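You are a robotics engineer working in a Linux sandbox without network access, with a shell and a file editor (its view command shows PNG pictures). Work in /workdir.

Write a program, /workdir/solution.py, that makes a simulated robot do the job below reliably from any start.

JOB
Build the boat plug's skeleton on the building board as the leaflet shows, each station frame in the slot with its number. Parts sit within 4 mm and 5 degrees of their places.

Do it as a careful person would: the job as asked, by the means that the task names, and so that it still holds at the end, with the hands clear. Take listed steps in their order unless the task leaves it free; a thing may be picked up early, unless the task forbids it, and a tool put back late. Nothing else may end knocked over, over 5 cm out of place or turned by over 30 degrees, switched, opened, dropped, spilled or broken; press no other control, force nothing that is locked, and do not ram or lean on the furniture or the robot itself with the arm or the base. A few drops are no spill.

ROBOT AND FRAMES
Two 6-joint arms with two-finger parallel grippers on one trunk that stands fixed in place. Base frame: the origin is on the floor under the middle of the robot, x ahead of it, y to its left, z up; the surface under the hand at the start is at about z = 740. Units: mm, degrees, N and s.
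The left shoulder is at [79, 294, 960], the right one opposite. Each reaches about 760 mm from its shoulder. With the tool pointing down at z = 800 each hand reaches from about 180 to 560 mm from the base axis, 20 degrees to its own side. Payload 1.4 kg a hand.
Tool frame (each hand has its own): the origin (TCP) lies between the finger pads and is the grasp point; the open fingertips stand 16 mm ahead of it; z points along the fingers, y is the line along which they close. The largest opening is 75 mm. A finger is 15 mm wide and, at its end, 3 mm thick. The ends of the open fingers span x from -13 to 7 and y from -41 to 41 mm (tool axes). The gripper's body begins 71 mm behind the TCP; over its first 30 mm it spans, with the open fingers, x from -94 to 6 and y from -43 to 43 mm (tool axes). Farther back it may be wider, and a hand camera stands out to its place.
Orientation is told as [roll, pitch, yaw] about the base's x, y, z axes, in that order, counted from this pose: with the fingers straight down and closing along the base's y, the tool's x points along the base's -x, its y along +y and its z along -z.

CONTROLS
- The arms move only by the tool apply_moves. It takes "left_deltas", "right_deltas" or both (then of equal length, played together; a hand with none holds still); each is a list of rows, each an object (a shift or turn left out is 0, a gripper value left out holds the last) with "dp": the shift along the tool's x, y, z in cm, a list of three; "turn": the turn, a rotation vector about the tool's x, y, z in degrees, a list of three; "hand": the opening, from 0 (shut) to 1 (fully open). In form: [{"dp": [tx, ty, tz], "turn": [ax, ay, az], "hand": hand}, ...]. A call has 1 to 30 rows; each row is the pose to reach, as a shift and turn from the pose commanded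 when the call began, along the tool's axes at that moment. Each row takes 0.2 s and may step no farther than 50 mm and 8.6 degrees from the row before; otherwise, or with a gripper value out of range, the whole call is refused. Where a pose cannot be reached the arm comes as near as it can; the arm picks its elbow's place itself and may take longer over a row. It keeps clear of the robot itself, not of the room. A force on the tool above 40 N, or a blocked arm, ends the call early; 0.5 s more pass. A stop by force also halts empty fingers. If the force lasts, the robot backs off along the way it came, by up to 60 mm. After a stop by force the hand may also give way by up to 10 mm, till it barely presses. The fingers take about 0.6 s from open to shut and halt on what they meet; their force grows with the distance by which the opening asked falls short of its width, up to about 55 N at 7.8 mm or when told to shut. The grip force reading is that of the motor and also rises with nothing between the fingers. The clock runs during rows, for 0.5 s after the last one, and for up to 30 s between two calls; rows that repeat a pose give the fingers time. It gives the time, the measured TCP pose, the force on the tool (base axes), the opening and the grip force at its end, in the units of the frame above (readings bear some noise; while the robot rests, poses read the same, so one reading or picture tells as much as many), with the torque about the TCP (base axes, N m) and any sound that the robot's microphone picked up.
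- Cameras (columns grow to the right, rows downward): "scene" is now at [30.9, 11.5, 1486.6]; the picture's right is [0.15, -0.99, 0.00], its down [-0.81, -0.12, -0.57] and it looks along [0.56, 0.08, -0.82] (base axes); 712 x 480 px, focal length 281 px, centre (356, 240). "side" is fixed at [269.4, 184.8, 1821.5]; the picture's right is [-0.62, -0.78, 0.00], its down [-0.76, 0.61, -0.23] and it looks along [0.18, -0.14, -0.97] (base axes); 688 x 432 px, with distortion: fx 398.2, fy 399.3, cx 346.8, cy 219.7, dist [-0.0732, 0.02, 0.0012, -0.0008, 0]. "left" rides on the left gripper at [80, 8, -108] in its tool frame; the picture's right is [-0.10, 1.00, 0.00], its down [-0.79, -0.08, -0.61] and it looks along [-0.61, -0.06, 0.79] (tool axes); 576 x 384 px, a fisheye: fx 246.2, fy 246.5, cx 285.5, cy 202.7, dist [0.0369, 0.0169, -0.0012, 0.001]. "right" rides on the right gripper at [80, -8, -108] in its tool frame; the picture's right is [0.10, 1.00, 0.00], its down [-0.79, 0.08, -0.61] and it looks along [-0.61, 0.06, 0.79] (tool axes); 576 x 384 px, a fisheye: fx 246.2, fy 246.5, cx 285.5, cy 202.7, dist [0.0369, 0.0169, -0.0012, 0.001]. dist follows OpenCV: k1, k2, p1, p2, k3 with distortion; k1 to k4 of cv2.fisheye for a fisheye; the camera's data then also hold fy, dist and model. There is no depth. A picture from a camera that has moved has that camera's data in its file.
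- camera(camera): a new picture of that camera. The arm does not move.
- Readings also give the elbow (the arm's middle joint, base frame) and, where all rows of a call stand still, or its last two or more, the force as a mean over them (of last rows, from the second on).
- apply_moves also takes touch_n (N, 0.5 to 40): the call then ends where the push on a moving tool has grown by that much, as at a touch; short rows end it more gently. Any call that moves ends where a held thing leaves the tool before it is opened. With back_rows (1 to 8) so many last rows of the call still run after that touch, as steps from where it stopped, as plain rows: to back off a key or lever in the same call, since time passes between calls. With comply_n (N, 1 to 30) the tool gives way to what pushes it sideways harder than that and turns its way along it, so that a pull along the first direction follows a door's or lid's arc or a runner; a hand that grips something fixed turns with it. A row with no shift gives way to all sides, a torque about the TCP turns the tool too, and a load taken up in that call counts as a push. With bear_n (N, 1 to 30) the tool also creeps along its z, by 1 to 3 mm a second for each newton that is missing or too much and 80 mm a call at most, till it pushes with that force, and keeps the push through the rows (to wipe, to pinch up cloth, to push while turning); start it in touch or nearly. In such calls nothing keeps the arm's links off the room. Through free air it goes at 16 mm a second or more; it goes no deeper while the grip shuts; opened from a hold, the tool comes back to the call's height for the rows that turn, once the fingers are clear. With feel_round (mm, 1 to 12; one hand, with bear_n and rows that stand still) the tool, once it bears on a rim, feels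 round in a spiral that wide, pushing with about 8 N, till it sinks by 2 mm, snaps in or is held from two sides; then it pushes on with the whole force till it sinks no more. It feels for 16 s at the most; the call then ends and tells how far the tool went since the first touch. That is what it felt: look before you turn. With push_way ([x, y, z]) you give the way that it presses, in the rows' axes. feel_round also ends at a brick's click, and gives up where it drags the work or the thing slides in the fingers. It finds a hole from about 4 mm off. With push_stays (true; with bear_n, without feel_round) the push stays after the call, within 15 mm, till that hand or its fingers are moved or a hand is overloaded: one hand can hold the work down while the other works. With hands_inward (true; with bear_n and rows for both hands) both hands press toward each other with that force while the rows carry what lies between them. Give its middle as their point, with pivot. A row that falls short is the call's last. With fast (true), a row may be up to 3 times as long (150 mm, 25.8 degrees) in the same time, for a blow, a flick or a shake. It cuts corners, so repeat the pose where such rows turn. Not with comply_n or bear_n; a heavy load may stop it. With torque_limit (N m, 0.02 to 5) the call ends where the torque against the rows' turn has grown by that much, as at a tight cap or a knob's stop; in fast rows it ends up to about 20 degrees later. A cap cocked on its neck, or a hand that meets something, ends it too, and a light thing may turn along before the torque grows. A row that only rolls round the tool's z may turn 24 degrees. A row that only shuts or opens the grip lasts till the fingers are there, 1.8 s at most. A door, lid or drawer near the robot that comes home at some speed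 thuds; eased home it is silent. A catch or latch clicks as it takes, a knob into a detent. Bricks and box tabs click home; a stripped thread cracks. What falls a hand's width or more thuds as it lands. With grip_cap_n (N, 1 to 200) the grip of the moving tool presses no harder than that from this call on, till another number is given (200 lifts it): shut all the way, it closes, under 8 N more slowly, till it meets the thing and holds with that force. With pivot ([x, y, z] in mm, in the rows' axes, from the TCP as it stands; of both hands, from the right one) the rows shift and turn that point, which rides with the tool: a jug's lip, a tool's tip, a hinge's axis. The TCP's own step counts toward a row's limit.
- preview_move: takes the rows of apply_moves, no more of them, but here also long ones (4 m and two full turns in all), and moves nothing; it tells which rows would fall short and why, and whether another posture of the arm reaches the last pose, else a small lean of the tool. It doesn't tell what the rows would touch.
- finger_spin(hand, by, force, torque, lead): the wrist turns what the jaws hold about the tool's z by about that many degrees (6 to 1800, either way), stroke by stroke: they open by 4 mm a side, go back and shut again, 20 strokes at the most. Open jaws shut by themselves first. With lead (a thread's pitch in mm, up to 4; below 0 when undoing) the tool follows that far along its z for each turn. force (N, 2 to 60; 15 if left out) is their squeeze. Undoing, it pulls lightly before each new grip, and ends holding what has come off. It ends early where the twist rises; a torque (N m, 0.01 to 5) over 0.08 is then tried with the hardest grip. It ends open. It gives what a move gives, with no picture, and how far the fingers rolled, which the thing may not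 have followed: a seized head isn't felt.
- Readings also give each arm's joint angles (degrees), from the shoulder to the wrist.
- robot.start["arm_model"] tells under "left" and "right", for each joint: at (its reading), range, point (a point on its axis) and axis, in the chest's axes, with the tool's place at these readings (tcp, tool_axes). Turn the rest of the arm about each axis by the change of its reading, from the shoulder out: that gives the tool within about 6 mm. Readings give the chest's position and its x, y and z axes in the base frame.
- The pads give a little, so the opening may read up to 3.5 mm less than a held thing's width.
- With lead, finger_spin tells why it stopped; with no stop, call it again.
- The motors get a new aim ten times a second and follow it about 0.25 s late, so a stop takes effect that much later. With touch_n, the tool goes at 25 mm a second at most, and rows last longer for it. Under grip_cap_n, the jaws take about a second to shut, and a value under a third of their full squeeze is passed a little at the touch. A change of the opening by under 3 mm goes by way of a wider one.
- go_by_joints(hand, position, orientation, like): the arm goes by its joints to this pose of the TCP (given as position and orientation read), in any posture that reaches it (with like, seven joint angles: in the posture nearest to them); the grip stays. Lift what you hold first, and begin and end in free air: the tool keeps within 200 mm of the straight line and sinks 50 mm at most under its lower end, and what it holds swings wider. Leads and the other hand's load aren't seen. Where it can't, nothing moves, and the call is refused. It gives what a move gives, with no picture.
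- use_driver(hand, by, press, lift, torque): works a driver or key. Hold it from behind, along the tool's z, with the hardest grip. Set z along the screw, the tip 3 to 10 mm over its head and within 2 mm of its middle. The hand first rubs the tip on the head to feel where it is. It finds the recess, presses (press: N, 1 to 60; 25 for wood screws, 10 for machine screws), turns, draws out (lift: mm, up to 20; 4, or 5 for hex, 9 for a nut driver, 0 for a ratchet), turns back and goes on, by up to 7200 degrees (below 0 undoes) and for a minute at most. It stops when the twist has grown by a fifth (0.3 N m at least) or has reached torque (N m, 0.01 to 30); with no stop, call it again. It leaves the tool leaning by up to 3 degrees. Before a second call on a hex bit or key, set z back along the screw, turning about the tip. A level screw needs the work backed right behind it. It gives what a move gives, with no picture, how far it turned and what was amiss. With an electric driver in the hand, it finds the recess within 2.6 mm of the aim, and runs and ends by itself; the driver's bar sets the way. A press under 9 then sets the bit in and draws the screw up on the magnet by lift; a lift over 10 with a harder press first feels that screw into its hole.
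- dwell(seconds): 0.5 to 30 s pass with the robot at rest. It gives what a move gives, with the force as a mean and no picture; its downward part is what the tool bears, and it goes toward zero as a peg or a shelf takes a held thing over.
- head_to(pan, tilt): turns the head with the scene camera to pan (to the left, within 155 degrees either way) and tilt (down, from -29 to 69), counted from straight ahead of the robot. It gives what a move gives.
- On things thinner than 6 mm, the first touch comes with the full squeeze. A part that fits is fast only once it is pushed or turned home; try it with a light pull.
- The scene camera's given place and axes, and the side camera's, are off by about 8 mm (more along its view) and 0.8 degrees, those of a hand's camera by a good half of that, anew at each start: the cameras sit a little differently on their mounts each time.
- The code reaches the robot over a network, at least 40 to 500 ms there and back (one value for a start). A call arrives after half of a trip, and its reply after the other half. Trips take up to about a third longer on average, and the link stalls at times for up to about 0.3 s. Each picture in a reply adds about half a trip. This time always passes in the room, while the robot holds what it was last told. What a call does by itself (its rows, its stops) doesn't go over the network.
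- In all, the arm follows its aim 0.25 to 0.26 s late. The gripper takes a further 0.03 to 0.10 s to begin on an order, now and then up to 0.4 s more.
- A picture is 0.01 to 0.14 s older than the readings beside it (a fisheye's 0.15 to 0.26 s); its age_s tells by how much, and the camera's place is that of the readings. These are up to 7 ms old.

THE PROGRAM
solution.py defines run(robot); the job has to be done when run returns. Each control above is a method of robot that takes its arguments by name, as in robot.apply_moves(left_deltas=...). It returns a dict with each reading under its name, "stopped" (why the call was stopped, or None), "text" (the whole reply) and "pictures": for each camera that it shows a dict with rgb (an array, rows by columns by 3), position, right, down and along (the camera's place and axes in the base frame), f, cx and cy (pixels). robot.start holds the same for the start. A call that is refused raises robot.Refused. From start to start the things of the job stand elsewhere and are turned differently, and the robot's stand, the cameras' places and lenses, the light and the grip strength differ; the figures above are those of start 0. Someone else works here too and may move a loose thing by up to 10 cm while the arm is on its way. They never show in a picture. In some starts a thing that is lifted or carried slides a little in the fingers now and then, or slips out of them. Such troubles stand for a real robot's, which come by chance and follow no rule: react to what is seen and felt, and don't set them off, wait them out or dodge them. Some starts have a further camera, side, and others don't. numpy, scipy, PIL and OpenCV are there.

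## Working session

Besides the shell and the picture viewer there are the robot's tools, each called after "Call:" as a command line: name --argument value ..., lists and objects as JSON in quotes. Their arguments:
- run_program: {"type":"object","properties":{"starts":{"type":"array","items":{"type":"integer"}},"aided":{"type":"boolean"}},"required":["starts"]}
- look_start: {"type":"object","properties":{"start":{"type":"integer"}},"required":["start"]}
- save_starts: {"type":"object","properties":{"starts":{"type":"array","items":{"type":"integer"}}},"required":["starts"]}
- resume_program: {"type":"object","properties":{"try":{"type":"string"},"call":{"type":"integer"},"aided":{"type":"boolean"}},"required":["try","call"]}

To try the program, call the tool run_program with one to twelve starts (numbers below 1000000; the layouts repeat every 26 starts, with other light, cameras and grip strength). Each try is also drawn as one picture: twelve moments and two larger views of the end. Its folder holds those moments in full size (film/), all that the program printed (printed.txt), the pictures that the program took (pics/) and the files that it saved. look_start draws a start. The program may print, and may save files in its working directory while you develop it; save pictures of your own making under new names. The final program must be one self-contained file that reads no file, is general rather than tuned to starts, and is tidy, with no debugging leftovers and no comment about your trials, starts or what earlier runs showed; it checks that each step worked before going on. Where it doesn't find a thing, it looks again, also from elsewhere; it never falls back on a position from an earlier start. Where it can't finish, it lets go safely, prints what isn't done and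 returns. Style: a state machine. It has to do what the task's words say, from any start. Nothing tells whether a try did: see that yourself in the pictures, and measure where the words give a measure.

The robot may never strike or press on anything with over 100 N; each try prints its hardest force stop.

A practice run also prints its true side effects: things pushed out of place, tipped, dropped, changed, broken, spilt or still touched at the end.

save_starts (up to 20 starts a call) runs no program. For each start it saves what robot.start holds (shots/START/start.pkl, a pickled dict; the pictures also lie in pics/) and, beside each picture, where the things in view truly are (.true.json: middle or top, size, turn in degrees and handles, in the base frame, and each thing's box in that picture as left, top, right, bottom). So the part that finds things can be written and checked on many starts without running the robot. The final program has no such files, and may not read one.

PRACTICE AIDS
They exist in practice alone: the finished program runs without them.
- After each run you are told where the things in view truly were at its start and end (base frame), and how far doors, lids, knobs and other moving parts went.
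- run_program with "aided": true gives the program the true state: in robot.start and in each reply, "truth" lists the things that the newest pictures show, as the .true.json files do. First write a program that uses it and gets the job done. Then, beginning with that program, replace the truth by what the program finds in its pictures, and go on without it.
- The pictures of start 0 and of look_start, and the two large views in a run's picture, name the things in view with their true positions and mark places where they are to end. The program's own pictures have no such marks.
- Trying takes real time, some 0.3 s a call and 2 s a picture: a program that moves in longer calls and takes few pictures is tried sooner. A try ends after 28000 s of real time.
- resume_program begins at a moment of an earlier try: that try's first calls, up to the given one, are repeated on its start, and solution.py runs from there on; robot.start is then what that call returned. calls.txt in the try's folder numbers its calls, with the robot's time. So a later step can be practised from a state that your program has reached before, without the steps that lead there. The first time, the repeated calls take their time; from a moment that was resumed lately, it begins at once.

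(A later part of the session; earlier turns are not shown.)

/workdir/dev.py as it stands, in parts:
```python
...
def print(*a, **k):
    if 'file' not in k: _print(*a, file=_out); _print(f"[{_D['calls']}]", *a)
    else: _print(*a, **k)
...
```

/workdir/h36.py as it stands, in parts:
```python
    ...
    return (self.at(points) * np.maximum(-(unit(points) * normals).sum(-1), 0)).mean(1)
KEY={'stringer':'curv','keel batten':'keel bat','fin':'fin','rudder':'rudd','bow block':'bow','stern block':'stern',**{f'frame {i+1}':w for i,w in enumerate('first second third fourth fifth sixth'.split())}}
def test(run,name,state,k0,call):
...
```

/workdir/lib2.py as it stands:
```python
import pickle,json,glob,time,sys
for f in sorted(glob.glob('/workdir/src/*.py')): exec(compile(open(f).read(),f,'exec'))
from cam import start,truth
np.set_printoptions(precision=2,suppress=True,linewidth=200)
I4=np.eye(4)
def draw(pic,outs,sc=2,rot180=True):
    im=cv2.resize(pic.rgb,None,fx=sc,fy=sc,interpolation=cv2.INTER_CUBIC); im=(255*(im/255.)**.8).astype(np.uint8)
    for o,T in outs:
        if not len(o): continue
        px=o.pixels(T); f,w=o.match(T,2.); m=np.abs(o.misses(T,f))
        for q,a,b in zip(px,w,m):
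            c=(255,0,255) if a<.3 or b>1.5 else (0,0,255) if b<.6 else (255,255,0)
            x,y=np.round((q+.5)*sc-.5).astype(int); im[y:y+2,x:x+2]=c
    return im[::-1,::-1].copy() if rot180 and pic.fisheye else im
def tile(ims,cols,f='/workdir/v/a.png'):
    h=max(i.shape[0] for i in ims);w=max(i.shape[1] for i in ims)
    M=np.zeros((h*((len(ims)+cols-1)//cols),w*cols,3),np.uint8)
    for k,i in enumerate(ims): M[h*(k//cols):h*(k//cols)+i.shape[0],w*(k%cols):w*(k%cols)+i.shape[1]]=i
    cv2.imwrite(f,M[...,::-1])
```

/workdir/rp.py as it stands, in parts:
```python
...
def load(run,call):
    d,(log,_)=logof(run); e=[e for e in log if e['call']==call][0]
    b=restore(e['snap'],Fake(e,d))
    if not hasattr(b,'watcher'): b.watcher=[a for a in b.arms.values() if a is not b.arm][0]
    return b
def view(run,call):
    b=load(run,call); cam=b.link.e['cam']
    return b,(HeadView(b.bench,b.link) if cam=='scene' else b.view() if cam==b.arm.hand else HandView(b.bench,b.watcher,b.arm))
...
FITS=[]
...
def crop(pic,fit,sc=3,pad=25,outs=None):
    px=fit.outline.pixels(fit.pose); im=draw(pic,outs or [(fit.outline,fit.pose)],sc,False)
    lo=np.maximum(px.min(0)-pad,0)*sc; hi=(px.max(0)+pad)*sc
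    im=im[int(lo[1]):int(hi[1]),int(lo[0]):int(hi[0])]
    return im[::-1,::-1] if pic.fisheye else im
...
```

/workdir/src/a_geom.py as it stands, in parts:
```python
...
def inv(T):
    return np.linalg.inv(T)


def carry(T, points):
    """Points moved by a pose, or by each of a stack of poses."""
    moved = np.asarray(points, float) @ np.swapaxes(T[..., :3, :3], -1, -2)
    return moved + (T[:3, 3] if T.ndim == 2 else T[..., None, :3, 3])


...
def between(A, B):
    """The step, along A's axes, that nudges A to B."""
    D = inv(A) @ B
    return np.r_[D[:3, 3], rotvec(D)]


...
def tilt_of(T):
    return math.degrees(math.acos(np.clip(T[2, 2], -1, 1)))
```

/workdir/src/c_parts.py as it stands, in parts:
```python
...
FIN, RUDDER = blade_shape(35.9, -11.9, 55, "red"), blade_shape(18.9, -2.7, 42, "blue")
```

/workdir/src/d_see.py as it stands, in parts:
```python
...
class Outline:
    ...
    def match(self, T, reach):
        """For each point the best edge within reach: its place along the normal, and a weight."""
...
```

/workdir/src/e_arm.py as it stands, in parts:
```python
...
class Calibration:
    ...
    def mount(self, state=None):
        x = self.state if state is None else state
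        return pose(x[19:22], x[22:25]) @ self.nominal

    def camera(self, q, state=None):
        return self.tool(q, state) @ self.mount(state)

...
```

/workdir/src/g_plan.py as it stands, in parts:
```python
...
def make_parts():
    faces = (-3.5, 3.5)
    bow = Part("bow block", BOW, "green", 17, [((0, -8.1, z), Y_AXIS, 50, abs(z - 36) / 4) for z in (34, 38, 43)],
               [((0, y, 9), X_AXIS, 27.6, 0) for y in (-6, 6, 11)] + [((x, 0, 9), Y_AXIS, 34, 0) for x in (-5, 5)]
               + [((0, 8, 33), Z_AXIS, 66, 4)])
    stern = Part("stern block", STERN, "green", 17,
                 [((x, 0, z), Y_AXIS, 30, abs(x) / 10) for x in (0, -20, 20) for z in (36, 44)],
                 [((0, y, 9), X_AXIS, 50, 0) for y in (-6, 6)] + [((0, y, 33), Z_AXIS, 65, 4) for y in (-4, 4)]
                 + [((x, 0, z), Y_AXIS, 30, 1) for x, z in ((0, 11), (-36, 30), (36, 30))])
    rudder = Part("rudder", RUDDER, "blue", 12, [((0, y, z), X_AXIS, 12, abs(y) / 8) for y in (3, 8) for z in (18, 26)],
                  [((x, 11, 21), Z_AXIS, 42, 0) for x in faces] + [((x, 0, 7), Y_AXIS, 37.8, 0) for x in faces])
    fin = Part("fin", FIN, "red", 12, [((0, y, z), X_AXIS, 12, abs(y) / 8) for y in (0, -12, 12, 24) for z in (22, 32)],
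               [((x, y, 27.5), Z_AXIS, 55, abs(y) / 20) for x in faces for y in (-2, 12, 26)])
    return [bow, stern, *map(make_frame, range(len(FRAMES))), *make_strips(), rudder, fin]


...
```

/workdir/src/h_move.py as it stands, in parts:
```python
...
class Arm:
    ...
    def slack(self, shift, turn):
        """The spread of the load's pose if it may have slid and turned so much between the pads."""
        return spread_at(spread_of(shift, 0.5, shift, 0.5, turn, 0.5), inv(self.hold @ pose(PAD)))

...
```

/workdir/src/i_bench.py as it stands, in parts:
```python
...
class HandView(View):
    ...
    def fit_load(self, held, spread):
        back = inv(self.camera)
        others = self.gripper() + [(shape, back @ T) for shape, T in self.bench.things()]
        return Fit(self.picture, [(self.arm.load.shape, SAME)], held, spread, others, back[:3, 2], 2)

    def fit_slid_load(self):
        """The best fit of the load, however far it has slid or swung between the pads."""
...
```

```bash
cd /workdir && grep -n "Setback" runs/032_start77/dev.txt; n=$(grep -n "does not go in" runs/032_start77/dev.txt | head -1 | cut -d: -f1); sed -n "$((n-95)),$((n+5))p" runs/032_start77/dev.txt | cut -c1-230
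```

```text
37:Setback: DROPPED bow block left the tool.
195:Setback: DROPPED frame 2 left the tool.
330:Setback: the frame 4 has slid in the fingers.
604:Setback: the rudder has slid in the fingers.
629:Setback: the rudder is not where it was.
783:Setback: the rudder does not go in.
808:Setback: the rudder is not where it was.
961:Setback: the rudder does not go in.
1171:Setback: the rudder does not go in.
1179:Setback: stopped in row 12 (left hand): the held thing left the tool.
1366:Setback: DROPPED fin left the tool.
[574] t=1328 align rudder cpu=160 real=1705
    p575 board 0.81/541 [-0.24 -0.81  0.37 -0.04 -0.04 -0.08] sd[0.18 0.14 0.29 0.1  0.08 0.07]
    p575 load 0.61/79 [ 0.09  0.   -0.03  0.01 -0.35  0.37] sd[0.24 0.13 0.15 0.1  0.36 0.29]
    TRUTH rudder est-true [ 0.4 -1.6  1.4] tilt 100 9.9 yaw -10.5 w 11.3
    p576 board 0.75/484 [ 0.24  0.28  0.12  0.03 -0.05  0.02] sd[0.34 0.21 0.23 0.07 0.09 0.08]
    p576 side 0.54/51 [ 0.03  3.9   0.18 -0.14 -0.03 -0.04] sd[0.55 0.34 0.17 0.59 0.5  0.49] TRUTH rudder est-true [0.5 2.3 2.2] tilt 100 9.8 yaw -10.5
    p576 seated keel batten 0.62/64 [-0.04  0.1   0.21 -0.17  0.53  0.14] sd[0.65 0.48 0.32 0.13 1.32 0.29]
    >>>> at [-4.41 11.87 18.25  9.93 -0.47 -0.63] F [0.1, 0.7, -0.8]
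    settle left dq [-0.08  0.12 -0.33  0.11  0.1  -0.14] d [1.05 0.72 0.22] F [-0.8, 0.2, 0.8]
[577] t=1334 insert rudder cpu=160 real=1718
    p579 board 0.80/603 [-1.91 -0.82 -3.52  0.58  0.15 -0.23] sd[0.29 0.26 0.26 0.15 0.24 0.1 ]
    p579 load 0.64/83 [ 0.12 -0.26 -0.03  0.07 -0.15  0.42] sd[0.23 0.11 0.15 0.1  0.35 0.31]
    TRUTH rudder est-true [1.  2.7 2.2] tilt 87 3.4 yaw 31.6 w 11.3
    p580 board 0.76/483 [ 0.08  0.11  0.03  0.03 -0.03 -0.  ] sd[0.33 0.2  0.23 0.06 0.09 0.08]
    p580 side 0.44/56 [ 0.07 -0.29  0.13  0.16 -0.01 -0.04] sd[0.54 0.28 0.14 0.58 0.5  0.5 ] | 0.44/56 [ 0.06 -0.28  0.14  0.24 -0.02 -0.04] sd[0.54 0.28 0.14 0.59 0.5  0.5 ] 
    p580 seated keel batten 0.70/61 [ 0.27 -2.17  0.28 -0.19  1.21 -0.07] sd[0.64 0.43 0.32 0.13 1.19 0.28]
    >>>> at [ 2.05 -0.3  13.   -3.19 -1.29  0.64] F [-3.1, -0.3, 4.2]
    p582 board 0.78/607 [-1.99 -0.98 -3.66  0.56  0.08 -0.22] sd[0.3  0.26 0.26 0.15 0.24 0.1 ]
    p582 load 0.66/84 [-0.01 -0.16 -0.02  0.04  0.07  0.16] sd[0.23 0.1  0.15 0.1  0.35 0.3 ]
    TRUTH rudder est-true [1.1 2.9 2.3] tilt 87 3.6 yaw 27.1 w 11.3
    p583 board 0.77/478 [ 0.1   0.12  0.03  0.04 -0.03 -0.  ] sd[0.32 0.2  0.23 0.06 0.09 0.08]
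    p583 side 0.42/56 [-0.    0.08 -0.06  0.07  0.   -0.01] sd[0.54 0.29 0.15 0.62 0.5  0.5 ] | 0.43/56 [ 0.03  0.11 -0.07  0.07  0.02 -0.  ] sd[0.54 0.29 0.15 0.62 0.5  0.5 ] 
    p583 seated keel batten 0.71/68 [ 0.21 -0.37  0.54 -0.32  0.06  0.03] sd[0.64 0.42 0.32 0.13 1.15 0.27]
    >>>> at [ 2.   -0.88 13.14 -3.29 -0.17  0.07] F [2.7, 1.5, 5.6]
    p585 board 0.78/618 [-1.64 -0.24 -3.27  0.51  0.08 -0.17] sd[0.28 0.25 0.26 0.15 0.22 0.1 ]
    p585 load 0.63/78 [ 0.11 -0.09 -0.03  0.02 -0.12  0.16] sd[0.26 0.1  0.15 0.1  0.38 0.32]
    TRUTH rudder est-true [0.4 2.  2. ] tilt 87 3.6 yaw 23.1 w 11.3
    p586 board 0.75/484 [ 0.13  0.25  0.06  0.04 -0.04  0.01] sd[0.32 0.2  0.23 0.06 0.09 0.08]
    p586 side 0.42/57 [ 0.1   0.58  0.18 -0.23 -0.04 -0.05] sd[0.54 0.29 0.15 0.64 0.5  0.5 ] | 0.42/57 [ 0.12  0.59  0.18 -0.4  -0.05 -0.05] sd[0.55 0.3  0.15 0.66 0.5  0.5 ] 
    p586 seated keel batten 0.67/62 [ 0.27  0.73  1.2  -0.59  0.39  0.12] sd[0.64 0.44 0.33 0.13 1.26 0.27]
    >>>> at [ 0.46 -1.62 12.8  -2.94 -0.9  -0.06] F [0.4, -0.1, 4.4]
    settle left dq [-0.55  0.09  2.61 -2.13  0.05 -0.65] d [ -3.65   5.2  -11.86] F [-0.9, -0.9, -0.1]
[587] t=1359 align rudder cpu=161 real=1790
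    p588 board 0.78/625 [-1.28 -0.3  -1.3   0.15  0.19 -0.05] sd[0.18 0.19 0.24 0.1  0.1  0.07]
    p588 load 0.65/74 [-0.17  0.02 -0.02 -0.01  0.14 -0.28] sd[0.23 0.12 0.15 0.1  0.35 0.29]
    TRUTH rudder est-true [0.4 2.5 1.2] tilt 87 3.1 yaw 25.7 w 11.3
    p589 board 0.76/484 [ 0.18 -0.14  0.21  0.01 -0.05 -0.03] sd[0.32 0.2  0.22 0.06 0.09 0.08]
    p589 side 0.43/58 [ 0.13  0.49  0.9  -0.05 -0.03 -0.04] sd[0.55 0.3  0.15 0.58 0.5  0.5 ] | 0.42/58 [ 0.16  0.43  0.89 -0.15 -0.04 -0.06] sd[0.55 0.31 0.15 0.61 0.5  0.5 ] 
    p589 seated keel batten 0.67/62 [ 0.02 -0.26  0.3  -0.18  0.55  0.1 ] sd[0.64 0.45 0.32 0.13 1.27 0.28]
    >>>> at [-3.54  3.51 13.89 -2.9  -0.92 -0.38] F [-0.9, -0.9, -0.1]
    settle left dq [-0.05 -0.21  0.25  0.06 -0.07  0.03] d [-0.68  0.42  0.79] F [-0.5, 0.2, -0.2]
[590] t=1364 insert rudder cpu=162 real=1802
    p592 board 0.79/605 [-1.   -0.44 -2.29  0.42 -0.03 -0.26] sd[0.3  0.26 0.26 0.15 0.23 0.1 ]
    p592 load 0.66/85 [-0.08 -0.04 -0.01  0.01  0.15  0.06] sd[0.24 0.1  0.15 0.1  0.36 0.3 ]
    TRUTH rudder est-true [0.9 2.2 1.2] tilt 87 3.3 yaw 36.3 w 11.3
    p593 board 0.76/480 [ 0.2   0.32  0.16  0.03 -0.04  0.04] sd[0.32 0.2  0.22 0.06 0.09 0.08]
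    p593 side 0.45/56 [ 0.02 -0.05  0.16  0.12  0.01  0.01] sd[0.55 0.27 0.15 0.62 0.5  0.5 ] | 0.44/56 [ 0.02 -0.04  0.15  0.11  0.01  0.01] sd[0.55 0.28 0.15 0.64 0.5  0.5 ] 
    p593 seated keel batten 0.70/61 [ 0.27 -2.27  0.26 -0.17  1.05 -0.06] sd[0.63 0.44 0.35 0.14 1.26 0.27]
    >>>> at [ 0.77 -0.61 12.92 -3.13 -0.57  0.33] F [-3.4, -0.2, 3.5]
    p595 board 0.79/611 [-0.81 -0.32 -2.5   0.4  -0.03 -0.15] sd[0.28 0.27 0.26 0.15 0.23 0.1 ]
    p595 load 0.64/76 [ 0.12 -0.02 -0.02  0.   -0.14  0.07] sd[0.27 0.1  0.15 0.1  0.39 0.32]
    TRUTH rudder est-true [0.4 1.7 2.2] tilt 87 3.1 yaw 33.8 w 11.3
    p596 board 0.76/477 [ 0.04  0.09  0.02  0.02 -0.02  0.01] sd[0.32 0.2  0.22 0.06 0.09 0.07]
    p596 side 0.44/56 [ 0.02  0.35  0.13  0.24 -0.01 -0.03] sd[0.55 0.28 0.15 0.63 0.5  0.5 ] | 0.44/56 [ 0.02  0.35  0.11  0.25  0.   -0.01] sd[0.55 0.28 0.15 0.64 0.5  0.5 ] 
    p596 seated keel batten 0.74/60 [ 0.14 -0.33  0.55 -0.26  0.56  0.09] sd[0.64 0.43 0.34 0.14 1.35 0.27]
    >>>> at [ 1.18 -0.7  12.86 -2.8  -0.48 -0.27] F [-1.2, -0.2, 3.8]
    p598 board 0.78/600 [-1.   -0.44 -2.75  0.56 -0.   -0.15] sd[0.29 0.27 0.26 0.15 0.23 0.1 ]
    p598 load 0.63/75 [ 0.14 -0.01 -0.01  0.01 -0.13  0.2 ] sd[0.26 0.09 0.15 0.1  0.38 0.32]
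    TRUTH rudder est-true [0.6 2.  1.3] tilt 86 3.8 yaw 28.3 w 11.3
    p599 board 0.76/475 [ 0.12  0.1   0.06  0.02 -0.03  0.01] sd[0.32 0.2  0.22 0.06 0.08 0.07]
    p599 side 0.44/56 [ 0.06  0.25  0.2   0.28  0.02 -0.01] sd[0.55 0.28 0.15 0.61 0.5  0.5 ] | 0.44/56 [ 0.06  0.22  0.26  0.18  0.02 -0.01] sd[0.54 0.28 0.15 0.63 0.5  0.5 ] 
    p599 seated keel batten 0.74/61 [ 0.1   0.28  0.58 -0.29  0.26  0.12] sd[0.63 0.43 0.34 0.14 1.31 0.27]
    >>>> at [ 0.74 -1.   12.95 -3.5  -0.34  0.19] F [1.1, -0.5, 3.8]
    settle left dq [-0.66  0.43  2.14 -1.8  -0.18 -0.87] d [ -2.94   5.73 -12.15] F [-0.9, 1.4, -0.3]
[600] t=1390 align rudder cpu=163 real=1871
    p601 board 0.81/626 [ 0.51 -0.34  0.14  0.05 -0.14 -0.04] sd[0.16 0.18 0.23 0.1  0.1  0.06]
    p601 load 0.69/80 [-0.22 -0.01 -0.01 -0.    0.22 -0.22] sd[0.24 0.1  0.15 0.1  0.36 0.29]
    TRUTH rudder est-true [0.5 2.5 1.6] tilt 87 3.4 yaw 35.0 w 11.3
    p602 board 0.77/480 [ 0.08  0.25  0.03  0.06 -0.03 -0.01] sd[0.32 0.19 0.22 0.06 0.08 0.07]
    p602 side 0.44/57 [ 0.15  0.52  0.19 -0.42 -0.03 -0.06] sd[0.54 0.3  0.15 0.61 0.5  0.5 ] | 0.44/57 [ 0.15  0.52  0.21 -0.43 -0.04 -0.06] sd[0.54 0.3  0.15 0.63 0.5  0.5 ] 
    p602 seated keel batten 0.74/63 [-0.    0.28  0.2  -0.11  0.28  0.12] sd[0.63 0.44 0.33 0.13 1.34 0.27]
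    >>>> at [-3.48  3.48 13.2  -3.27  0.2  -0.14] F [-0.9, 1.4, -0.3]
    settle left dq [-0.06  0.19 -0.17  0.41  0.15  0.04] d [-0.48  0.87 -1.29] F [2.0, -0.3, -0.4]
[603] t=1395 insert rudder cpu=163 real=1882
    p605 board 0.79/588 [-1.71 -0.91 -2.81  0.34  0.04 -0.19] sd[0.28 0.27 0.26 0.15 0.23 0.1 ]
    p605 load 0.67/85 [-0.13 -0.01 -0.01 -0.    0.16 -0.09] sd[0.24 0.1  0.15 0.1  0.36 0.3 ]
    TRUTH rudder est-true [1.2 1.8 1.4] tilt 87 3.5 yaw 21.2 w 11.3
    p606 board 0.76/483 [ 0.18 -0.01  0.19  0.02 -0.05 -0.02] sd[0.32 0.19 0.22 0.06 0.08 0.07]
    p606 side 0.44/56 [ 0.   -0.1   0.05  0.35 -0.01 -0.02] sd[0.55 0.27 0.15 0.57 0.5  0.5 ] | 0.44/56 [ 0.01 -0.1   0.06  0.32 -0.01 -0.02] sd[0.55 0.27 0.15 0.59 0.5  0.5 ] 
    p606 seated keel batten 0.75/59 [ 0.15 -1.3   0.22 -0.16  0.34  0.  ] sd[0.64 0.42 0.33 0.13 1.33 0.28]
    >>>> at [ 3.   -2.01 13.18 -3.33 -0.59  0.19] F [-1.7, 0.1, 3.9]
    p608 board 0.78/593 [-1.74 -0.29 -3.26  0.48  0.1  -0.16] sd[0.28 0.27 0.26 0.15 0.22 0.1 ]
    p608 load 0.66/83 [ 0.01 -0.   -0.01  0.    0.05  0.2 ] sd[0.23 0.1  0.15 0.1  0.35 0.3 ]
    TRUTH rudder est-true [0.9 2.  1.4] tilt 87 3.8 yaw 14.0 w 11.3
    p609 board 0.77/479 [ 0.08  0.15  0.08  0.04 -0.03 -0.01] sd[0.31 0.19 0.22 0.06 0.08 0.07]
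    p609 side 0.42/56 [ 0.01 -0.02  0.09  0.16 -0.03 -0.04] sd[0.56 0.27 0.15 0.58 0.5  0.5 ] | 0.42/57 [ 0.01 -0.01  0.06  0.19 -0.02 -0.02] sd[0.56 0.27 0.15 0.58 0.5  0.5 ] 
    p609 seated keel batten 0.72/60 [ 0.04  0.57  0.5  -0.28  0.06  0.17] sd[0.63 0.43 0.33 0.13 1.31 0.28]
    >>>> at [ 2.5  -2.57 13.1  -3.44 -0.62 -0.14] F [1.7, 1.0, 5.7]
    p611 board 0.74/610 [-2.16  0.46 -3.05  0.52  0.21 -0.06] sd[0.3  0.28 0.31 0.16 0.22 0.11]
    p611 load 0.63/76 [ 0.13  0.01 -0.02 -0.   -0.13  0.14] sd[0.26 0.1  0.15 0.1  0.38 0.32]
    TRUTH rudder est-true [1.2 1.7 0.9] tilt 86 3.9 yaw 11.2 w 11.3
    p612 board 0.72/484 [ 0.14  0.18  0.04  0.04 -0.04  0.  ] sd[0.32 0.2  0.22 0.06 0.08 0.07]
    p612 side 0.41/58 [ 0.1   0.59  0.52  0.32 -0.02 -0.03] sd[0.54 0.28 0.15 0.61 0.5  0.5 ] | 0.42/58 [ 0.09  0.59  0.51  0.32 -0.02 -0.03] sd[0.55 0.29 0.15 0.63 0.5  0.5 ] 
    p612 seated keel batten 0.67/58 [ 0.13  1.29  1.27 -0.54  0.29  0.21] sd[0.64 0.45 0.36 0.15 1.28 0.27]
    >>>> at [ 0.84 -2.31 12.5  -3.31 -1.19  0.  ] F [-1.6, -0.8, 3.0]
Setback: the rudder does not go in.
[612] t=1415 recover rudder cpu=165 real=1936
[618] t=1428 put_back rudder cpu=165 real=1952
    p619 load 0.64/76 [ 0.04  0.04 -0.   -0.01 -0.1  -0.07] sd[0.23 0.12 0.15 0.1  0.35 0.29]
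    TRUTH rudder est-true [0.3 0.7 1.7] tilt 90 0.7 yaw 82.2 w 11.3
    replan left 23.3 RELAY [333 287 762][ 2 40 92]
```

```bash
cd /workdir && sed -n "596,690p" runs/032_start77/dev.txt | grep -v " board " | cut -c1-210; echo ......; sed -n "783,850p" runs/032_start77/dev.txt | grep -v " board " | cut -c1-210
```

```text
[515] t=1184 grasp rudder cpu=148 real=1486
    settle left dq [-0.04  0.08 -0.27 -0.04  0.01  0.07] d [1.27 0.77 0.38] F [-3.0, -0.8, -0.2]
    p520 load 0.90/75 [-0.04  0.12  0.04  0.01  0.15  0.18] sd[0.18 0.1  0.12 0.09 0.28 0.34]
    TRUTH rudder est-true [-1.6 -1.3  1.1] tilt 1 0.4 yaw -0.7 w 11.3
[520] t=1193 carry rudder cpu=148 real=1494
[522] t=1202 set_down rudder cpu=148 real=1505
    p523 load 0.29/89 [-1.28  0.05  0.02 -0.01 -0.36 -0.32] sd[0.21 0.14 0.14 0.1  0.41 0.46] | 0.38/44 [ -0.58 -12.89  -9.29   3.43  -0.27   0.13] sd[0.46 4.   4.19 5.48 0.49 0.48]
    TRUTH rudder est-true [ -6.8   3.6 -11.3] tilt 1 43.4 yaw -0.3 w 10.8
Setback: the rudder has slid in the fingers.
[523] t=1202 recover rudder cpu=151 real=1516
[524] t=1207 put_back rudder cpu=151 real=1520
    p525 load 0.71/66 [ 0.18  0.02 -0.02  0.01 -0.08 -0.02] sd[0.28 0.1  0.15 0.09 0.41 0.32]
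    TRUTH rudder est-true [ -6.4   2.9 -12.3] tilt 1 44.1 yaw -0.8 w 10.8
    replan left 20.0 RELAY [372 192 786][ 2 44 76]
[525] t=1207 carry rudder cpu=152 real=1523
[527] t=1216 set_down rudder cpu=152 real=1532
    p528 load 0.64/75 [-0.02 -0.   -0.02 -0.01 -0.05  0.02] sd[0.28 0.11 0.15 0.09 0.41 0.32]
    TRUTH rudder est-true [ -3.2 -15.3  -4.4] tilt 43 0.5 yaw -1.7 w 10.8
    settle left dq [-0.05 -0.09  0.22  0.06 -0.01 -0.02] d [-1.15  0.11  0.23] F [-0.6, 0.0, 0.6]
[530] t=1223 release rudder cpu=152 real=1539
[532] t=1226 choose rudder cpu=152 real=1542
[532] t=1226 search rudder cpu=152 real=1542
[532] t=1226 choose rudder cpu=152 real=1542
[532] t=1226 review rudder cpu=152 real=1542
    p535 seated stringer 0.85/124 [-0.09  1.43 -0.04  0.01 -0.8  -0.1 ] sd[0.49 0.6  0.49 0.22 0.75 0.22]
    p535 seated stringer 0.95/166 [-0.27  0.26  0.49 -0.03 -0.51  0.09] sd[0.26 0.48 0.54 0.21 0.61 0.14]
    p535 seated keel batten 0.85/219 [ 0.31  1.8   0.22  0.05 -0.39 -0.12] sd[0.36 0.28 0.41 0.21 0.55 0.17]
[535] t=1232 choose rudder cpu=152 real=1547
    plan rudder left 4.1 final [363 163 766][ 0 20 76] [542  93 851][ 0 20 90]
[535] t=1232 approach rudder cpu=153 real=1547
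    p538 confirm rudder 0.35/38 [-1.3  10.3   0.04 -0.08 -0.01  1.12] sd[0.41 0.29 0.49 0.31 0.32 1.45] | 0.21/32 [ 2.18 -4.97  0.02  0.04  0.01  1.77] sd[0.55 0.28 0.49 0.31 0.32 2.56]
Setback: the rudder is not where it was.
[538] t=1238 recover rudder cpu=153 real=1553
[540] t=1242 survey  cpu=153 real=1555
    p544 find missing [] [0.99, 0.54, 0.85, 0.87, 0.61, 0.58]
[544] t=1247 calibrate  cpu=153 real=1561
[544] t=1247 read_racks  cpu=153 real=1561
[544] t=1247 choose  cpu=153 real=1561
[544] t=1247 search  cpu=153 real=1561
[544] t=1247 choose  cpu=153 real=1561
[544] t=1247 review  cpu=153 real=1561
    p547 seated stringer 0.87/123 [-0.07  0.16  0.02  0.01 -1.2  -0.07] sd[0.49 1.39 0.51 0.24 0.75 0.23]
    p547 seated stringer 0.95/160 [-0.23  0.09  0.53  0.02 -0.44  0.1 ] sd[0.27 0.62 0.57 0.22 0.64 0.15]
    p547 seated keel batten 0.83/216 [ 0.29 -0.16  0.22  0.07 -0.56 -0.09] sd[0.37 0.33 0.44 0.22 0.57 0.17]
[547] t=1254 choose  cpu=154 real=1567
    plan rudder left 5.3 final [365 181 765][   0   40 -105] [542  95 850][-1 40 90]
[547] t=1254 approach rudder cpu=154 real=1567
    p549 confirm rudder 0.62/62 [ 0.01  0.34 -0.07 -0.25 -0.12  1.41] sd[0.2  0.25 0.53 0.28 0.28 0.45] | 0.53/43 [ 0.38 -3.13 -0.01  0.02  0.05 -1.3 ] sd[0.23 0.32 0.55 0.31 0.32 0.63]
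[549] t=1260 grasp rudder cpu=154 real=1574
    settle left dq [-0.06  0.12  0.19  0.04 -0.16  0.01] d [-1.44  1.27 -1.06] F [0.2, -0.7, -2.0]
    p554 load 0.45/63 [ 0.18  0.14  0.   -0.03 -0.26  0.22] sd[0.29 0.11 0.15 0.1  0.42 0.36] | 0.43/34 [ 0.42 -5.13 14.31 -3.6   0.21  0.28] sd[0.47 3.61 2.97 3.99 0.49 0.45]
    TRUTH rudder est-true [0.4 0.4 3.9] tilt 90 12.6 yaw -79.1 w 11.3
[554] t=1270 carry rudder cpu=157 real=1588
[558] t=1288 watch rudder cpu=157 real=1616
    outlook [367  97 821][-11 -33  73]
[560] t=1296 align rudder cpu=158 real=1628
    p561 load 0.75/80 [-0.3  -0.02 -0.02  0.01  0.19 -0.8 ] sd[0.23 0.09 0.14 0.1  0.35 0.3 ]
    TRUTH rudder est-true [ 0.6 -2.6  1.1] tilt 104 0.7 yaw -2.9 w 11.3
    p562 side 0.37/55 [-0.23  7.12  3.47  2.6   0.11  0.01] sd[0.57 0.36 0.25 1.04 0.5  0.5 ] | 0.48/56 [-0.03  8.96  1.36 13.44  0.17 -0.3 ] sd[0.57 0.32 0.15 0.63 0.5  0.5 ] 
    p562 seated keel batten 0.75/64 [ 0.18 -0.47  0.18 -0.1   1.29 -0.03] sd[0.69 0.44 0.31 0.13 1.07 0.28]
    >>>> at [-0.43 -1.66 27.72  0.7  -1.66 -0.83] F [-1.2, 0.7, -0.7]
    settle left dq [ 0.22  0.12 -0.24 -0.08 -0.42  0.14] d [ 0.27 -2.92  0.96] F [-1.6, -0.2, -1.0]
    settle left dq [-0.15  0.17 -0.59  0.25 -0.12 -0.02] d [1.73 0.78 1.44] F [0.3, 1.5, 0.1]
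[564] t=1306 insert rudder cpu=159 real=1649
    p566 load 0.75/88 [ 0.31  0.01 -0.04  0.02 -0.27  0.15] sd[0.21 0.08 0.14 0.1  0.34 0.29]
    TRUTH rudder est-true [ 0.3 -1.9  1.3] tilt 101 2.6 yaw -11.7 w 11.3
    p567 side 0.31/57 [-0.17  3.67 -2.16  3.85  0.07 -0.07] sd[0.57 0.44 0.23 0.89 0.5  0.5 ] | 0.50/57 [ 0.01  5.1   0.55 13.04  0.15 -0.06] sd[0.58 0.3  0.15 0.61 0.5  0.48] 
    p567 seated keel batten 0.72/60 [-0.02 -0.64  0.22 -0.04  1.28  0.1 ] sd[0.66 0.44 0.33 0.13 1.31 0.28]
    >>>> at [ 2.58 -0.3  14.72 -2.36 -0.35  0.22] F [0.7, 0.7, 4.3]
    p569 load 0.75/88 [ 0.11  0.03 -0.03  0.01 -0.19 -0.01] sd[0.21 0.08 0.14 0.1  0.33 0.3 ]
    TRUTH rudder est-true [ 0.6 -2.2  1.6] tilt 100 3.6 yaw -9.9 w 11.3
    p570 side 0.35/57 [-0.17  3.36 -2.02  4.2   0.07 -0.08] sd[0.55 0.39 0.18 0.84 0.5  0.5 ] | 0.38/44 [ -0.01   1.14  -0.17 -16.51  -0.23   0.44] sd[0.57 0.4  0.43 0.94 0.51 0.49] 
    p570 seated keel batten 0.74/61 [ 0.09 -0.15  0.3  -0.15  0.67  0.1 ] sd[0.65 0.44 0.31 0.12 1.26 0.28]
    >>>> at [ 2.4  -1.94 14.26 -3.46 -0.56 -0.05] F [2.4, 1.5, 6.5]
    p572 load 0.74/79 [-0.11  0.01 -0.03  0.    0.08 -0.28] sd[0.22 0.08 0.14 0.1  0.34 0.29]
    TRUTH rudder est-true [ 1.1 -2.2  1.5] tilt 99 3.7 yaw -9.3 w 11.3
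    p573 side 0.46/59 [-0.11  5.39  0.67 11.52  0.22 -0.34] sd[0.56 0.3  0.16 0.57 0.49 0.49] | 0.51/53 [-0.07  5.4   0.67 12.88  0.22 -0.31] sd[0.57 0.31 0.16 0.6  0.5  0.49] TRUTH rudder est-true [ 1.1 -1.4  
    p573 seated keel batten 0.72/51 [-0.18  1.38  0.27 -0.15  0.55  0.21] sd[0.65 0.48 0.33 0.15 1.64 0.28]
    >>>> at [ 1.52  2.08 14.45  9.37 -0.39 -0.78] F [0.1, -1.9, 3.9]
    settle left dq [-0.61 -0.6   3.33 -2.17  0.03 -0.81] d [-4.35  5.98 -9.67] F [0.1, 0.7, -0.8]
[574] t=1328 align rudder cpu=160 real=1705
    p575 load 0.61/79 [ 0.09  0.   -0.03  0.01 -0.35  0.37] sd[0.24 0.13 0.15 0.1  0.36 0.29]
......
Setback: the rudder does not go in.
[612] t=1415 recover rudder cpu=165 real=1936
[618] t=1428 put_back rudder cpu=165 real=1952
    p619 load 0.64/76 [ 0.04  0.04 -0.   -0.01 -0.1  -0.07] sd[0.23 0.12 0.15 0.1  0.35 0.29]
    TRUTH rudder est-true [0.3 0.7 1.7] tilt 90 0.7 yaw 82.2 w 11.3
    replan left 23.3 RELAY [333 287 762][ 2 40 92]
[619] t=1428 carry rudder cpu=166 real=1955
[621] t=1435 set_down rudder cpu=166 real=1965
    p622 load 0.56/83 [-0.29  0.02  0.02 -0.02  0.25 -0.58] sd[0.24 0.12 0.15 0.1  0.36 0.32]
    TRUTH rudder est-true [-0.7  1.5  2. ] tilt 90 0.1 yaw 81.1 w 11.3
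    settle left dq [-1.51  1.62 -0.66  1.52 -1.13 -2.64] d [-4.86  3.1  -1.03] F [-2.8, 1.8, 17.7]
[624] t=1442 release rudder cpu=166 real=1976
[626] t=1446 choose rudder cpu=166 real=1979
[626] t=1446 search rudder cpu=166 real=1979
[626] t=1446 choose rudder cpu=166 real=1979
[626] t=1446 review rudder cpu=166 real=1979
    p629 seated stringer 0.88/125 [-0.1   0.01  0.01 -0.02 -0.96 -0.03] sd[0.49 1.39 0.5  0.24 0.76 0.23]
    p629 seated stringer 0.97/160 [-0.33 -0.68  0.44  0.02 -0.37  0.19] sd[0.25 0.4  0.54 0.21 0.62 0.13]
    p629 seated keel batten 0.83/216 [ 0.18  1.06  0.16 -0.12 -0.27  0.23] sd[0.36 0.32 0.43 0.21 0.54 0.17]
[629] t=1452 choose rudder cpu=166 real=1986
    plan rudder left 8.1 final [329 290 766][ 0 20 90] [541  90 851][ 0 20 91]
[629] t=1452 approach rudder cpu=166 real=1986
    p632 confirm rudder 0.49/36 [ 0.96  0.63 -0.03 -0.01 -0.1   1.01] sd[0.24 0.32 0.54 0.32 0.31 0.68] | 0.47/32 [-0.43  1.06 -0.01 -0.01  0.02 -3.52] sd[0.28 0.39 0.54 0.32 0.32 0.84]
Setback: the rudder is not where it was.
[632] t=1458 recover rudder cpu=167 real=1992
[634] t=1462 survey  cpu=167 real=1996
    p637 find missing [] [0.99, 0.53, 0.8, 0.8, 0.48, 0.62]
[637] t=1466 calibrate  cpu=167 real=2001
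[637] t=1466 read_racks  cpu=167 real=2001
[637] t=1466 choose  cpu=167 real=2001
[637] t=1466 search  cpu=167 real=2001
[637] t=1466 choose  cpu=167 real=2001
[637] t=1466 review  cpu=167 real=2001
    p640 seated stringer 0.87/124 [-0.11  0.12 -0.01 -0.02 -0.99 -0.03] sd[0.49 1.4  0.5  0.24 0.76 0.23]
    p640 seated stringer 0.95/162 [-0.26 -0.14  0.51  0.02 -0.35  0.19] sd[0.26 0.62 0.56 0.21 0.63 0.14]
    p640 seated keel batten 0.83/217 [ 0.15 -0.04  0.25 -0.1  -0.53  0.23] sd[0.37 0.31 0.43 0.2  0.57 0.16]
[640] t=1473 choose  cpu=168 real=2007
    plan rudder left 8.7 final [328 290 766][  0 -30 -84] [541  92 850][  1 -30 -90]
[640] t=1473 approach rudder cpu=168 real=2008
    p643 confirm rudder 0.61/45 [ 1.06  2.69 -0.    0.07 -0.06 -5.06] sd[1.03 0.64 0.48 0.3  0.25 3.21] | 0.55/51 [-2.41 -2.61 -0.03 -0.   -0.03 -1.03] sd[0.42 0.64 0.5  0.32 0.31 1.4 ]
[643] t=1479 grasp rudder cpu=168 real=2013
    settle left dq [ 0.06  0.14 -0.14 -0.07  0.09  0.08] d [ 0.76  0.15 -0.34] F [-0.9, -0.5, 1.0]
    p648 load 0.43/73 [ 0.14  0.02 -0.07 -0.01 -0.15 -0.01] sd[0.19 0.15 0.13 0.1  0.25 0.48] | 0.62/48 [ -1.8   21.84 -13.09  18.92   0.46   0.37] sd[0.23 0.32 0.73 0.55 0.39 0.47]
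    TRUTH rudder est-true [0.5 1.8 1.2] tilt 90 0.2 yaw -7.5 w 11.3
[648] t=1489 carry rudder cpu=170 real=2025
[650] t=1499 watch rudder cpu=171 real=2038
    outlook [390   7 832][ 13 -34 -38]
[652] t=1506 align rudder cpu=172 real=2048
    p653 load 0.46/73 [-0.22 -0.01  0.04  0.01  0.36  0.03] sd[0.19 0.15 0.11 0.1  0.26 0.48] | 0.61/51 [-1.25 24.01 -7.29 17.2   0.53  0.17] sd[0.27 0.34 0.75 0.49 0.38 0.47]
    TRUTH rudder est-true [0.4 3.1 0.9] tilt 91 0.6 yaw 7.9 w 11.3
    p654 side 0.98/23 [ 0.01 -1.04  0.62  0.7   0.    0.  ] sd[0.59 0.24 0.15 0.63 0.51 0.5 ] TRUTH rudder est-true [0.4 1.8 1.5] tilt 91 1.3 yaw 6.9
    p654 seated keel batten 0.76/71 [-0.01 -0.14 -0.01  0.1  -0.29  0.01] sd[0.55 0.15 0.18 0.12 1.16 0.28]
    >>>> at [-2.42  1.17 25.82  1.16  0.51  0.85] F [-0.2, 0.2, -0.6]
    settle left dq [ 0.04 -0.04  0.34  0.06  0.04  0.06] d [-1.72  0.26 -1.38] F [3.7, -0.4, 0.4]
[655] t=1514 insert rudder cpu=175 real=2068
    p657 load 0.59/70 [-0.09 -0.01  0.12  0.03 -0.1  -0.01] sd[0.19 0.14 0.1  0.1  0.28 0.48]
    TRUTH rudder est-true [-0.4  2.   1.4] tilt 89 0.6 yaw -44.6 w 11.3
    p658 side 0.98/23 [-0.    0.2   0.48  0.01  0.01  0.  ] sd[0.57 0.25 0.17 0.66 0.51 0.5 ] TRUTH rudder est-true [-0.4  2.2  1.8] tilt 89 0.6 yaw -44.6
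    p658 seated keel batten 0.72/76 [-0.03 -1.22 -0.18 -0.01  0.04  0.01] sd[0.53 0.16 0.18 0.1  1.17 0.28]
    >>>> at [-0.11  2.09 12.54 -0.31 -0.59  0.38] F [-2.3, 0.3, 2.2]
```

```bash
cd /workdir && cat > h37.py <<'E'
exec(open('rp.py').read())
ims=[]
for c in (520,523):
    b,v=view('032_start77',c); arm=b.arm
    f=v.fit_load(arm.held,arm.slack(0.15,0.1)); print(c,f.score,f.count)
    ims.append(crop(v.picture,f,4,45))
    if c==523:
        FITS.clear(); g=v.fit_slid_load(); ims.append(crop(v.picture,g,4,45))
        for h in sorted(FITS[2::3],key=lambda f:-f.score*min(1,f.count/80))[:10]:
            print(round(h.score,2),h.count,between(arm.hold,inv(arm.calibration.mount()@h.pose)).round(1))
        t=[t for t in b.link.e['truth'] if t['name']=='rudder'][0]; print(t['centre'],carry(v.camera@arm.held,RUDDER.middle))
tile(ims,3)
E
python3 h37.py
```

```text
520 0.8992673962003924 75
523 0.2877446796583808 89
0.75 69 [-29.8  -0.5 -17.7  -1.3  44.1  -0.4]
0.97 53 [  3.    0.  -22.2  -0.3   0.6  -0.1]
0.97 53 [  3.   -0.  -22.1  -0.3   0.6  -0. ]
0.97 53 [  3.    0.  -22.1  -0.2   0.6  -0. ]
0.97 53 [  3.   -0.  -22.1  -0.2   0.6  -0. ]
0.98 52 [  3.    0.  -22.1  -0.3   0.6  -0.4]
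0.97 52 [  3.    0.  -22.2  -0.2   0.6  -0. ]
0.97 52 [  3.1   0.  -22.2  -0.2   0.6  -0. ]
0.97 52 [  2.9  -0.  -22.   -0.3   0.7   0.1]
0.97 52 [  3.    0.  -22.1  -0.2   0.6   0.1]
[304.0, 463.0, 761.0] [299.67 456.54 784.19]
```

View /workdir/v/a.png

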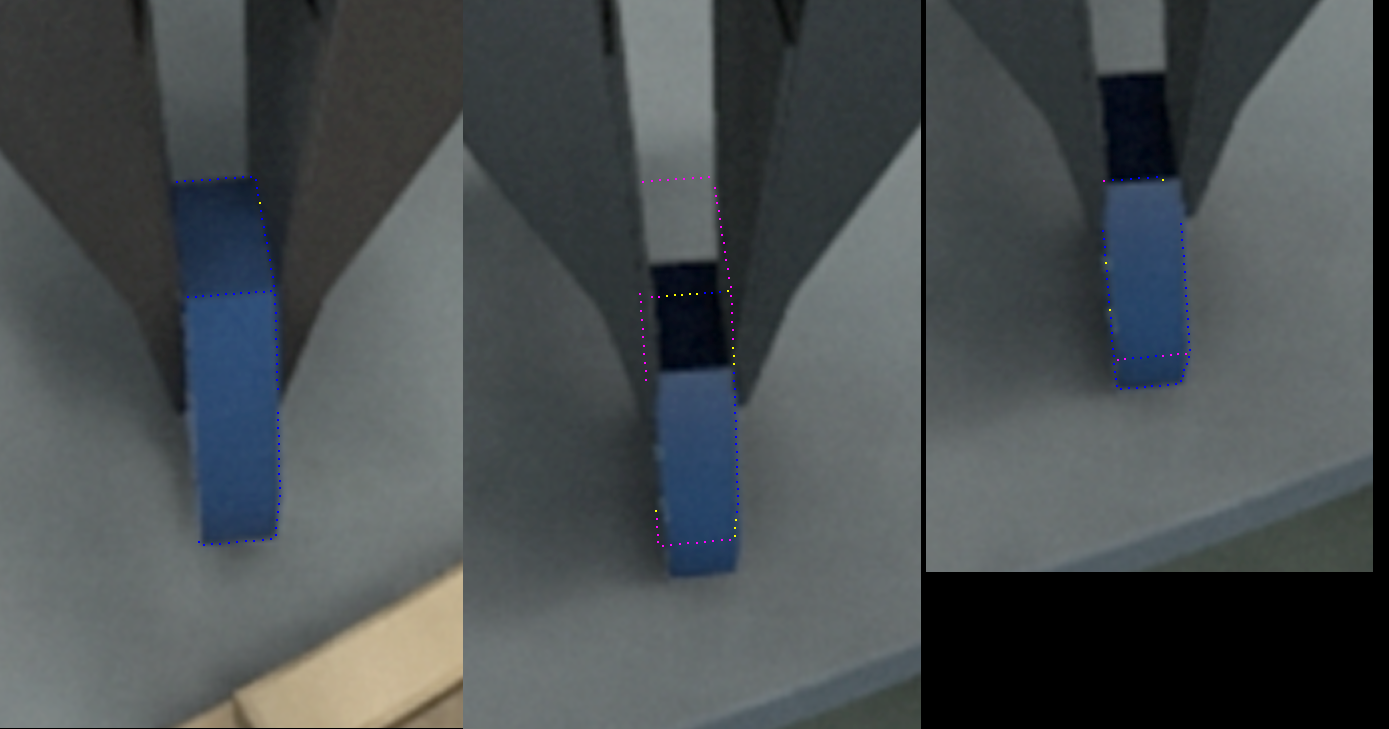

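```bash
cd /workdir && grep -n "def _true_of" -A22 dev.py; cat > h38.py <<'E'
exec(open('rp.py').read())
import re,sys
KEY={'stringer':'curv','keel batten':'keel bat','fin':'keel fin','rudder':'rudd','bow block':'bow','stern block':'stern',**{f'frame {i+1}':w for i,w in enumerate('first second third fourth fifth sixth'.split())}}
d=sys.argv[1]; run=d[5:]; out=[]
L=open(d+'/dev.txt').read().split('\n') if glob.glob(d+'/dev.txt') else []
cs=[int(m[1]) for l in L if (m:=re.match(r'\s+p(\d+) load .*\|',l))][:8]
for c in cs:
    try:
        b,v=view(run,c); arm=b.arm
        if not arm.load: continue
        tr=[t for t in b.link.e['truth'] or [] if KEY[arm.load.name] in t['name']]
        if not tr: continue
        f=v.fit_load(arm.held, arm.slack(0.15, 0.1) if arm.load.flat else arm.slack(2, 1.5))
        FITS.clear(); v.fit_slid_load(); rows=[]
        for h in [f]+FITS[2::3]:
            T=v.camera@h.pose; V=carry(T,arm.load.shape.vertices); cc=(V.min(0)+V.max(0))/2
            t=min(tr,key=lambda t:np.linalg.norm(cc-t['centre']))
            rows.append((h.score,h.count,*(carry(T,arm.load.shape.middle)-t['centre']),tilt_of(T)-t['tilt'],*between(arm.hold,inv(arm.calibration.mount()@h.pose))))
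        out.append((run,c,arm.load.name,np.array(rows)))
    except Exception as e: print('err',run,c,repr(e)[:60])
pickle.dump(out,open(f'/tmp/slid_{run}.pkl','wb')); print(run,len(out))
E
ls -d runs/032* runs/030* runs/028* runs/026* | OMP_NUM_THREADS=1 OPENBLAS_NUM_THREADS=1 timeout 560 xargs -P2 -n1 python3 -u h38.py 2>&1 | xargs
```

```text
86:def _true_of(bench, link, part, T, tr):
87-    W = bench.board; c = carry(inv(W) @ T, part.shape.middle)
88-    f5 = _D.setdefault('W', _true_board(bench))
89-    t = min(tr, key=lambda t: np.linalg.norm(t['centre'] - f5 - c))
90-    return f"TRUTH {t['name'][:8]} est-true {(c - (t['centre'] - f5)).round(1)} tilt {t['tilt']} {tilt_of(T):.1f} yaw {(yaw_of(inv(W) @ T) - t['yaw'] - 90 + 90) % 180 - 90:.1f}"
91-def _truth(s, a, r, F):
92-    tr = _D['log'][-1]['truth']
93-    if tr and s.arm.load: say(_true_of(s.bench, s.arm.link, s.arm.load, s.camera @ s.arm.held, tr), 'w', s.arm.width)
94-_wrap(HandView, 'sight_load', _truth)
95-def _truth2(s, a, r, F):
96-    tr = _D['log'][-1]['truth']
97-    say(f"p{_D['calls']} side", _fs(F), _true_of(s.bench, s.arm.link, s.neighbour.load, r, tr) if tr and r is not None else '')
98-_wrap(HandView, 'sight_neighbours_load', _truth2)
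99-_wrap(Arm, 'outlook', lambda s, a, r, F: say('outlook', _desc(s.calibration.tool(r)) if r is not None else None))
100-_wrap(Builder, 'inspect', lambda s, a, r, F: say('>>>> FINAL', s.plan.part.name, between(s.bench.board @ s.bench.place([t for t in s.bench.steps if t.filled is s.plan.part][0]), s.plan.part.pose)))
101-def _desc(T):
102-    e = Rotation.from_matrix(T[:3, :3] @ DOWN).as_euler('xyz', degrees=True); return f'{T[:3, 3].round().astype(int)}{e.round().astype(int)}'
103-def _plan(s, a, r, F):
104-    p = s.plan
105-    if r == s.approach: say('plan', p.part.name, p.hand, round(p.cost, 1), 'final' if p.final else 'PASS ' + _desc(p.target @ p.next_grip.hold) if p.next_grip else 'RELAY', _desc(p.part.pose @ p.grip.entry), _desc(p.target @ p.grip.hold))
106-_wrap(Builder, 'choose', _plan)
107-def _replan(s, a, p, F):
108-    if p: say('replan', p.hand, round(p.cost, 1), 'final' if p.final else 'PASS' if p.next_grip else 'RELAY', _desc(p.target @ p.grip.hold))
026_start10 0 026_start1 0 026_start14 0 026_start15 0 026_start16 0 026_start19 0 026_start20 0 026_start21 0 026_start3 0 026_start22 0 026_start7 0 026_start9 0 028_start27 0 028_start26 3 028_start29 0 028_start30 0 028_start31 0 028_start32 0 028_start33 0 028_start28 5 028_start35 3 028_start34 8 028_start36 1 030_start28 8 028_start37 8 030_start32 5 030_start37 0 030_start38 5 030_start34 8 030_start39 3 030_start41 3 030_start40 8 030_start42 4 030_start43 2 030_start44 3 030_start45 5 032_start72 5 032_start73 3 032_start74 6 032_start75 6 032_start77 8 032_start76 5 032_start79 2 032_start80 0 032_start81 3 032_start78 8 032_start83 0 032_start82 4
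```

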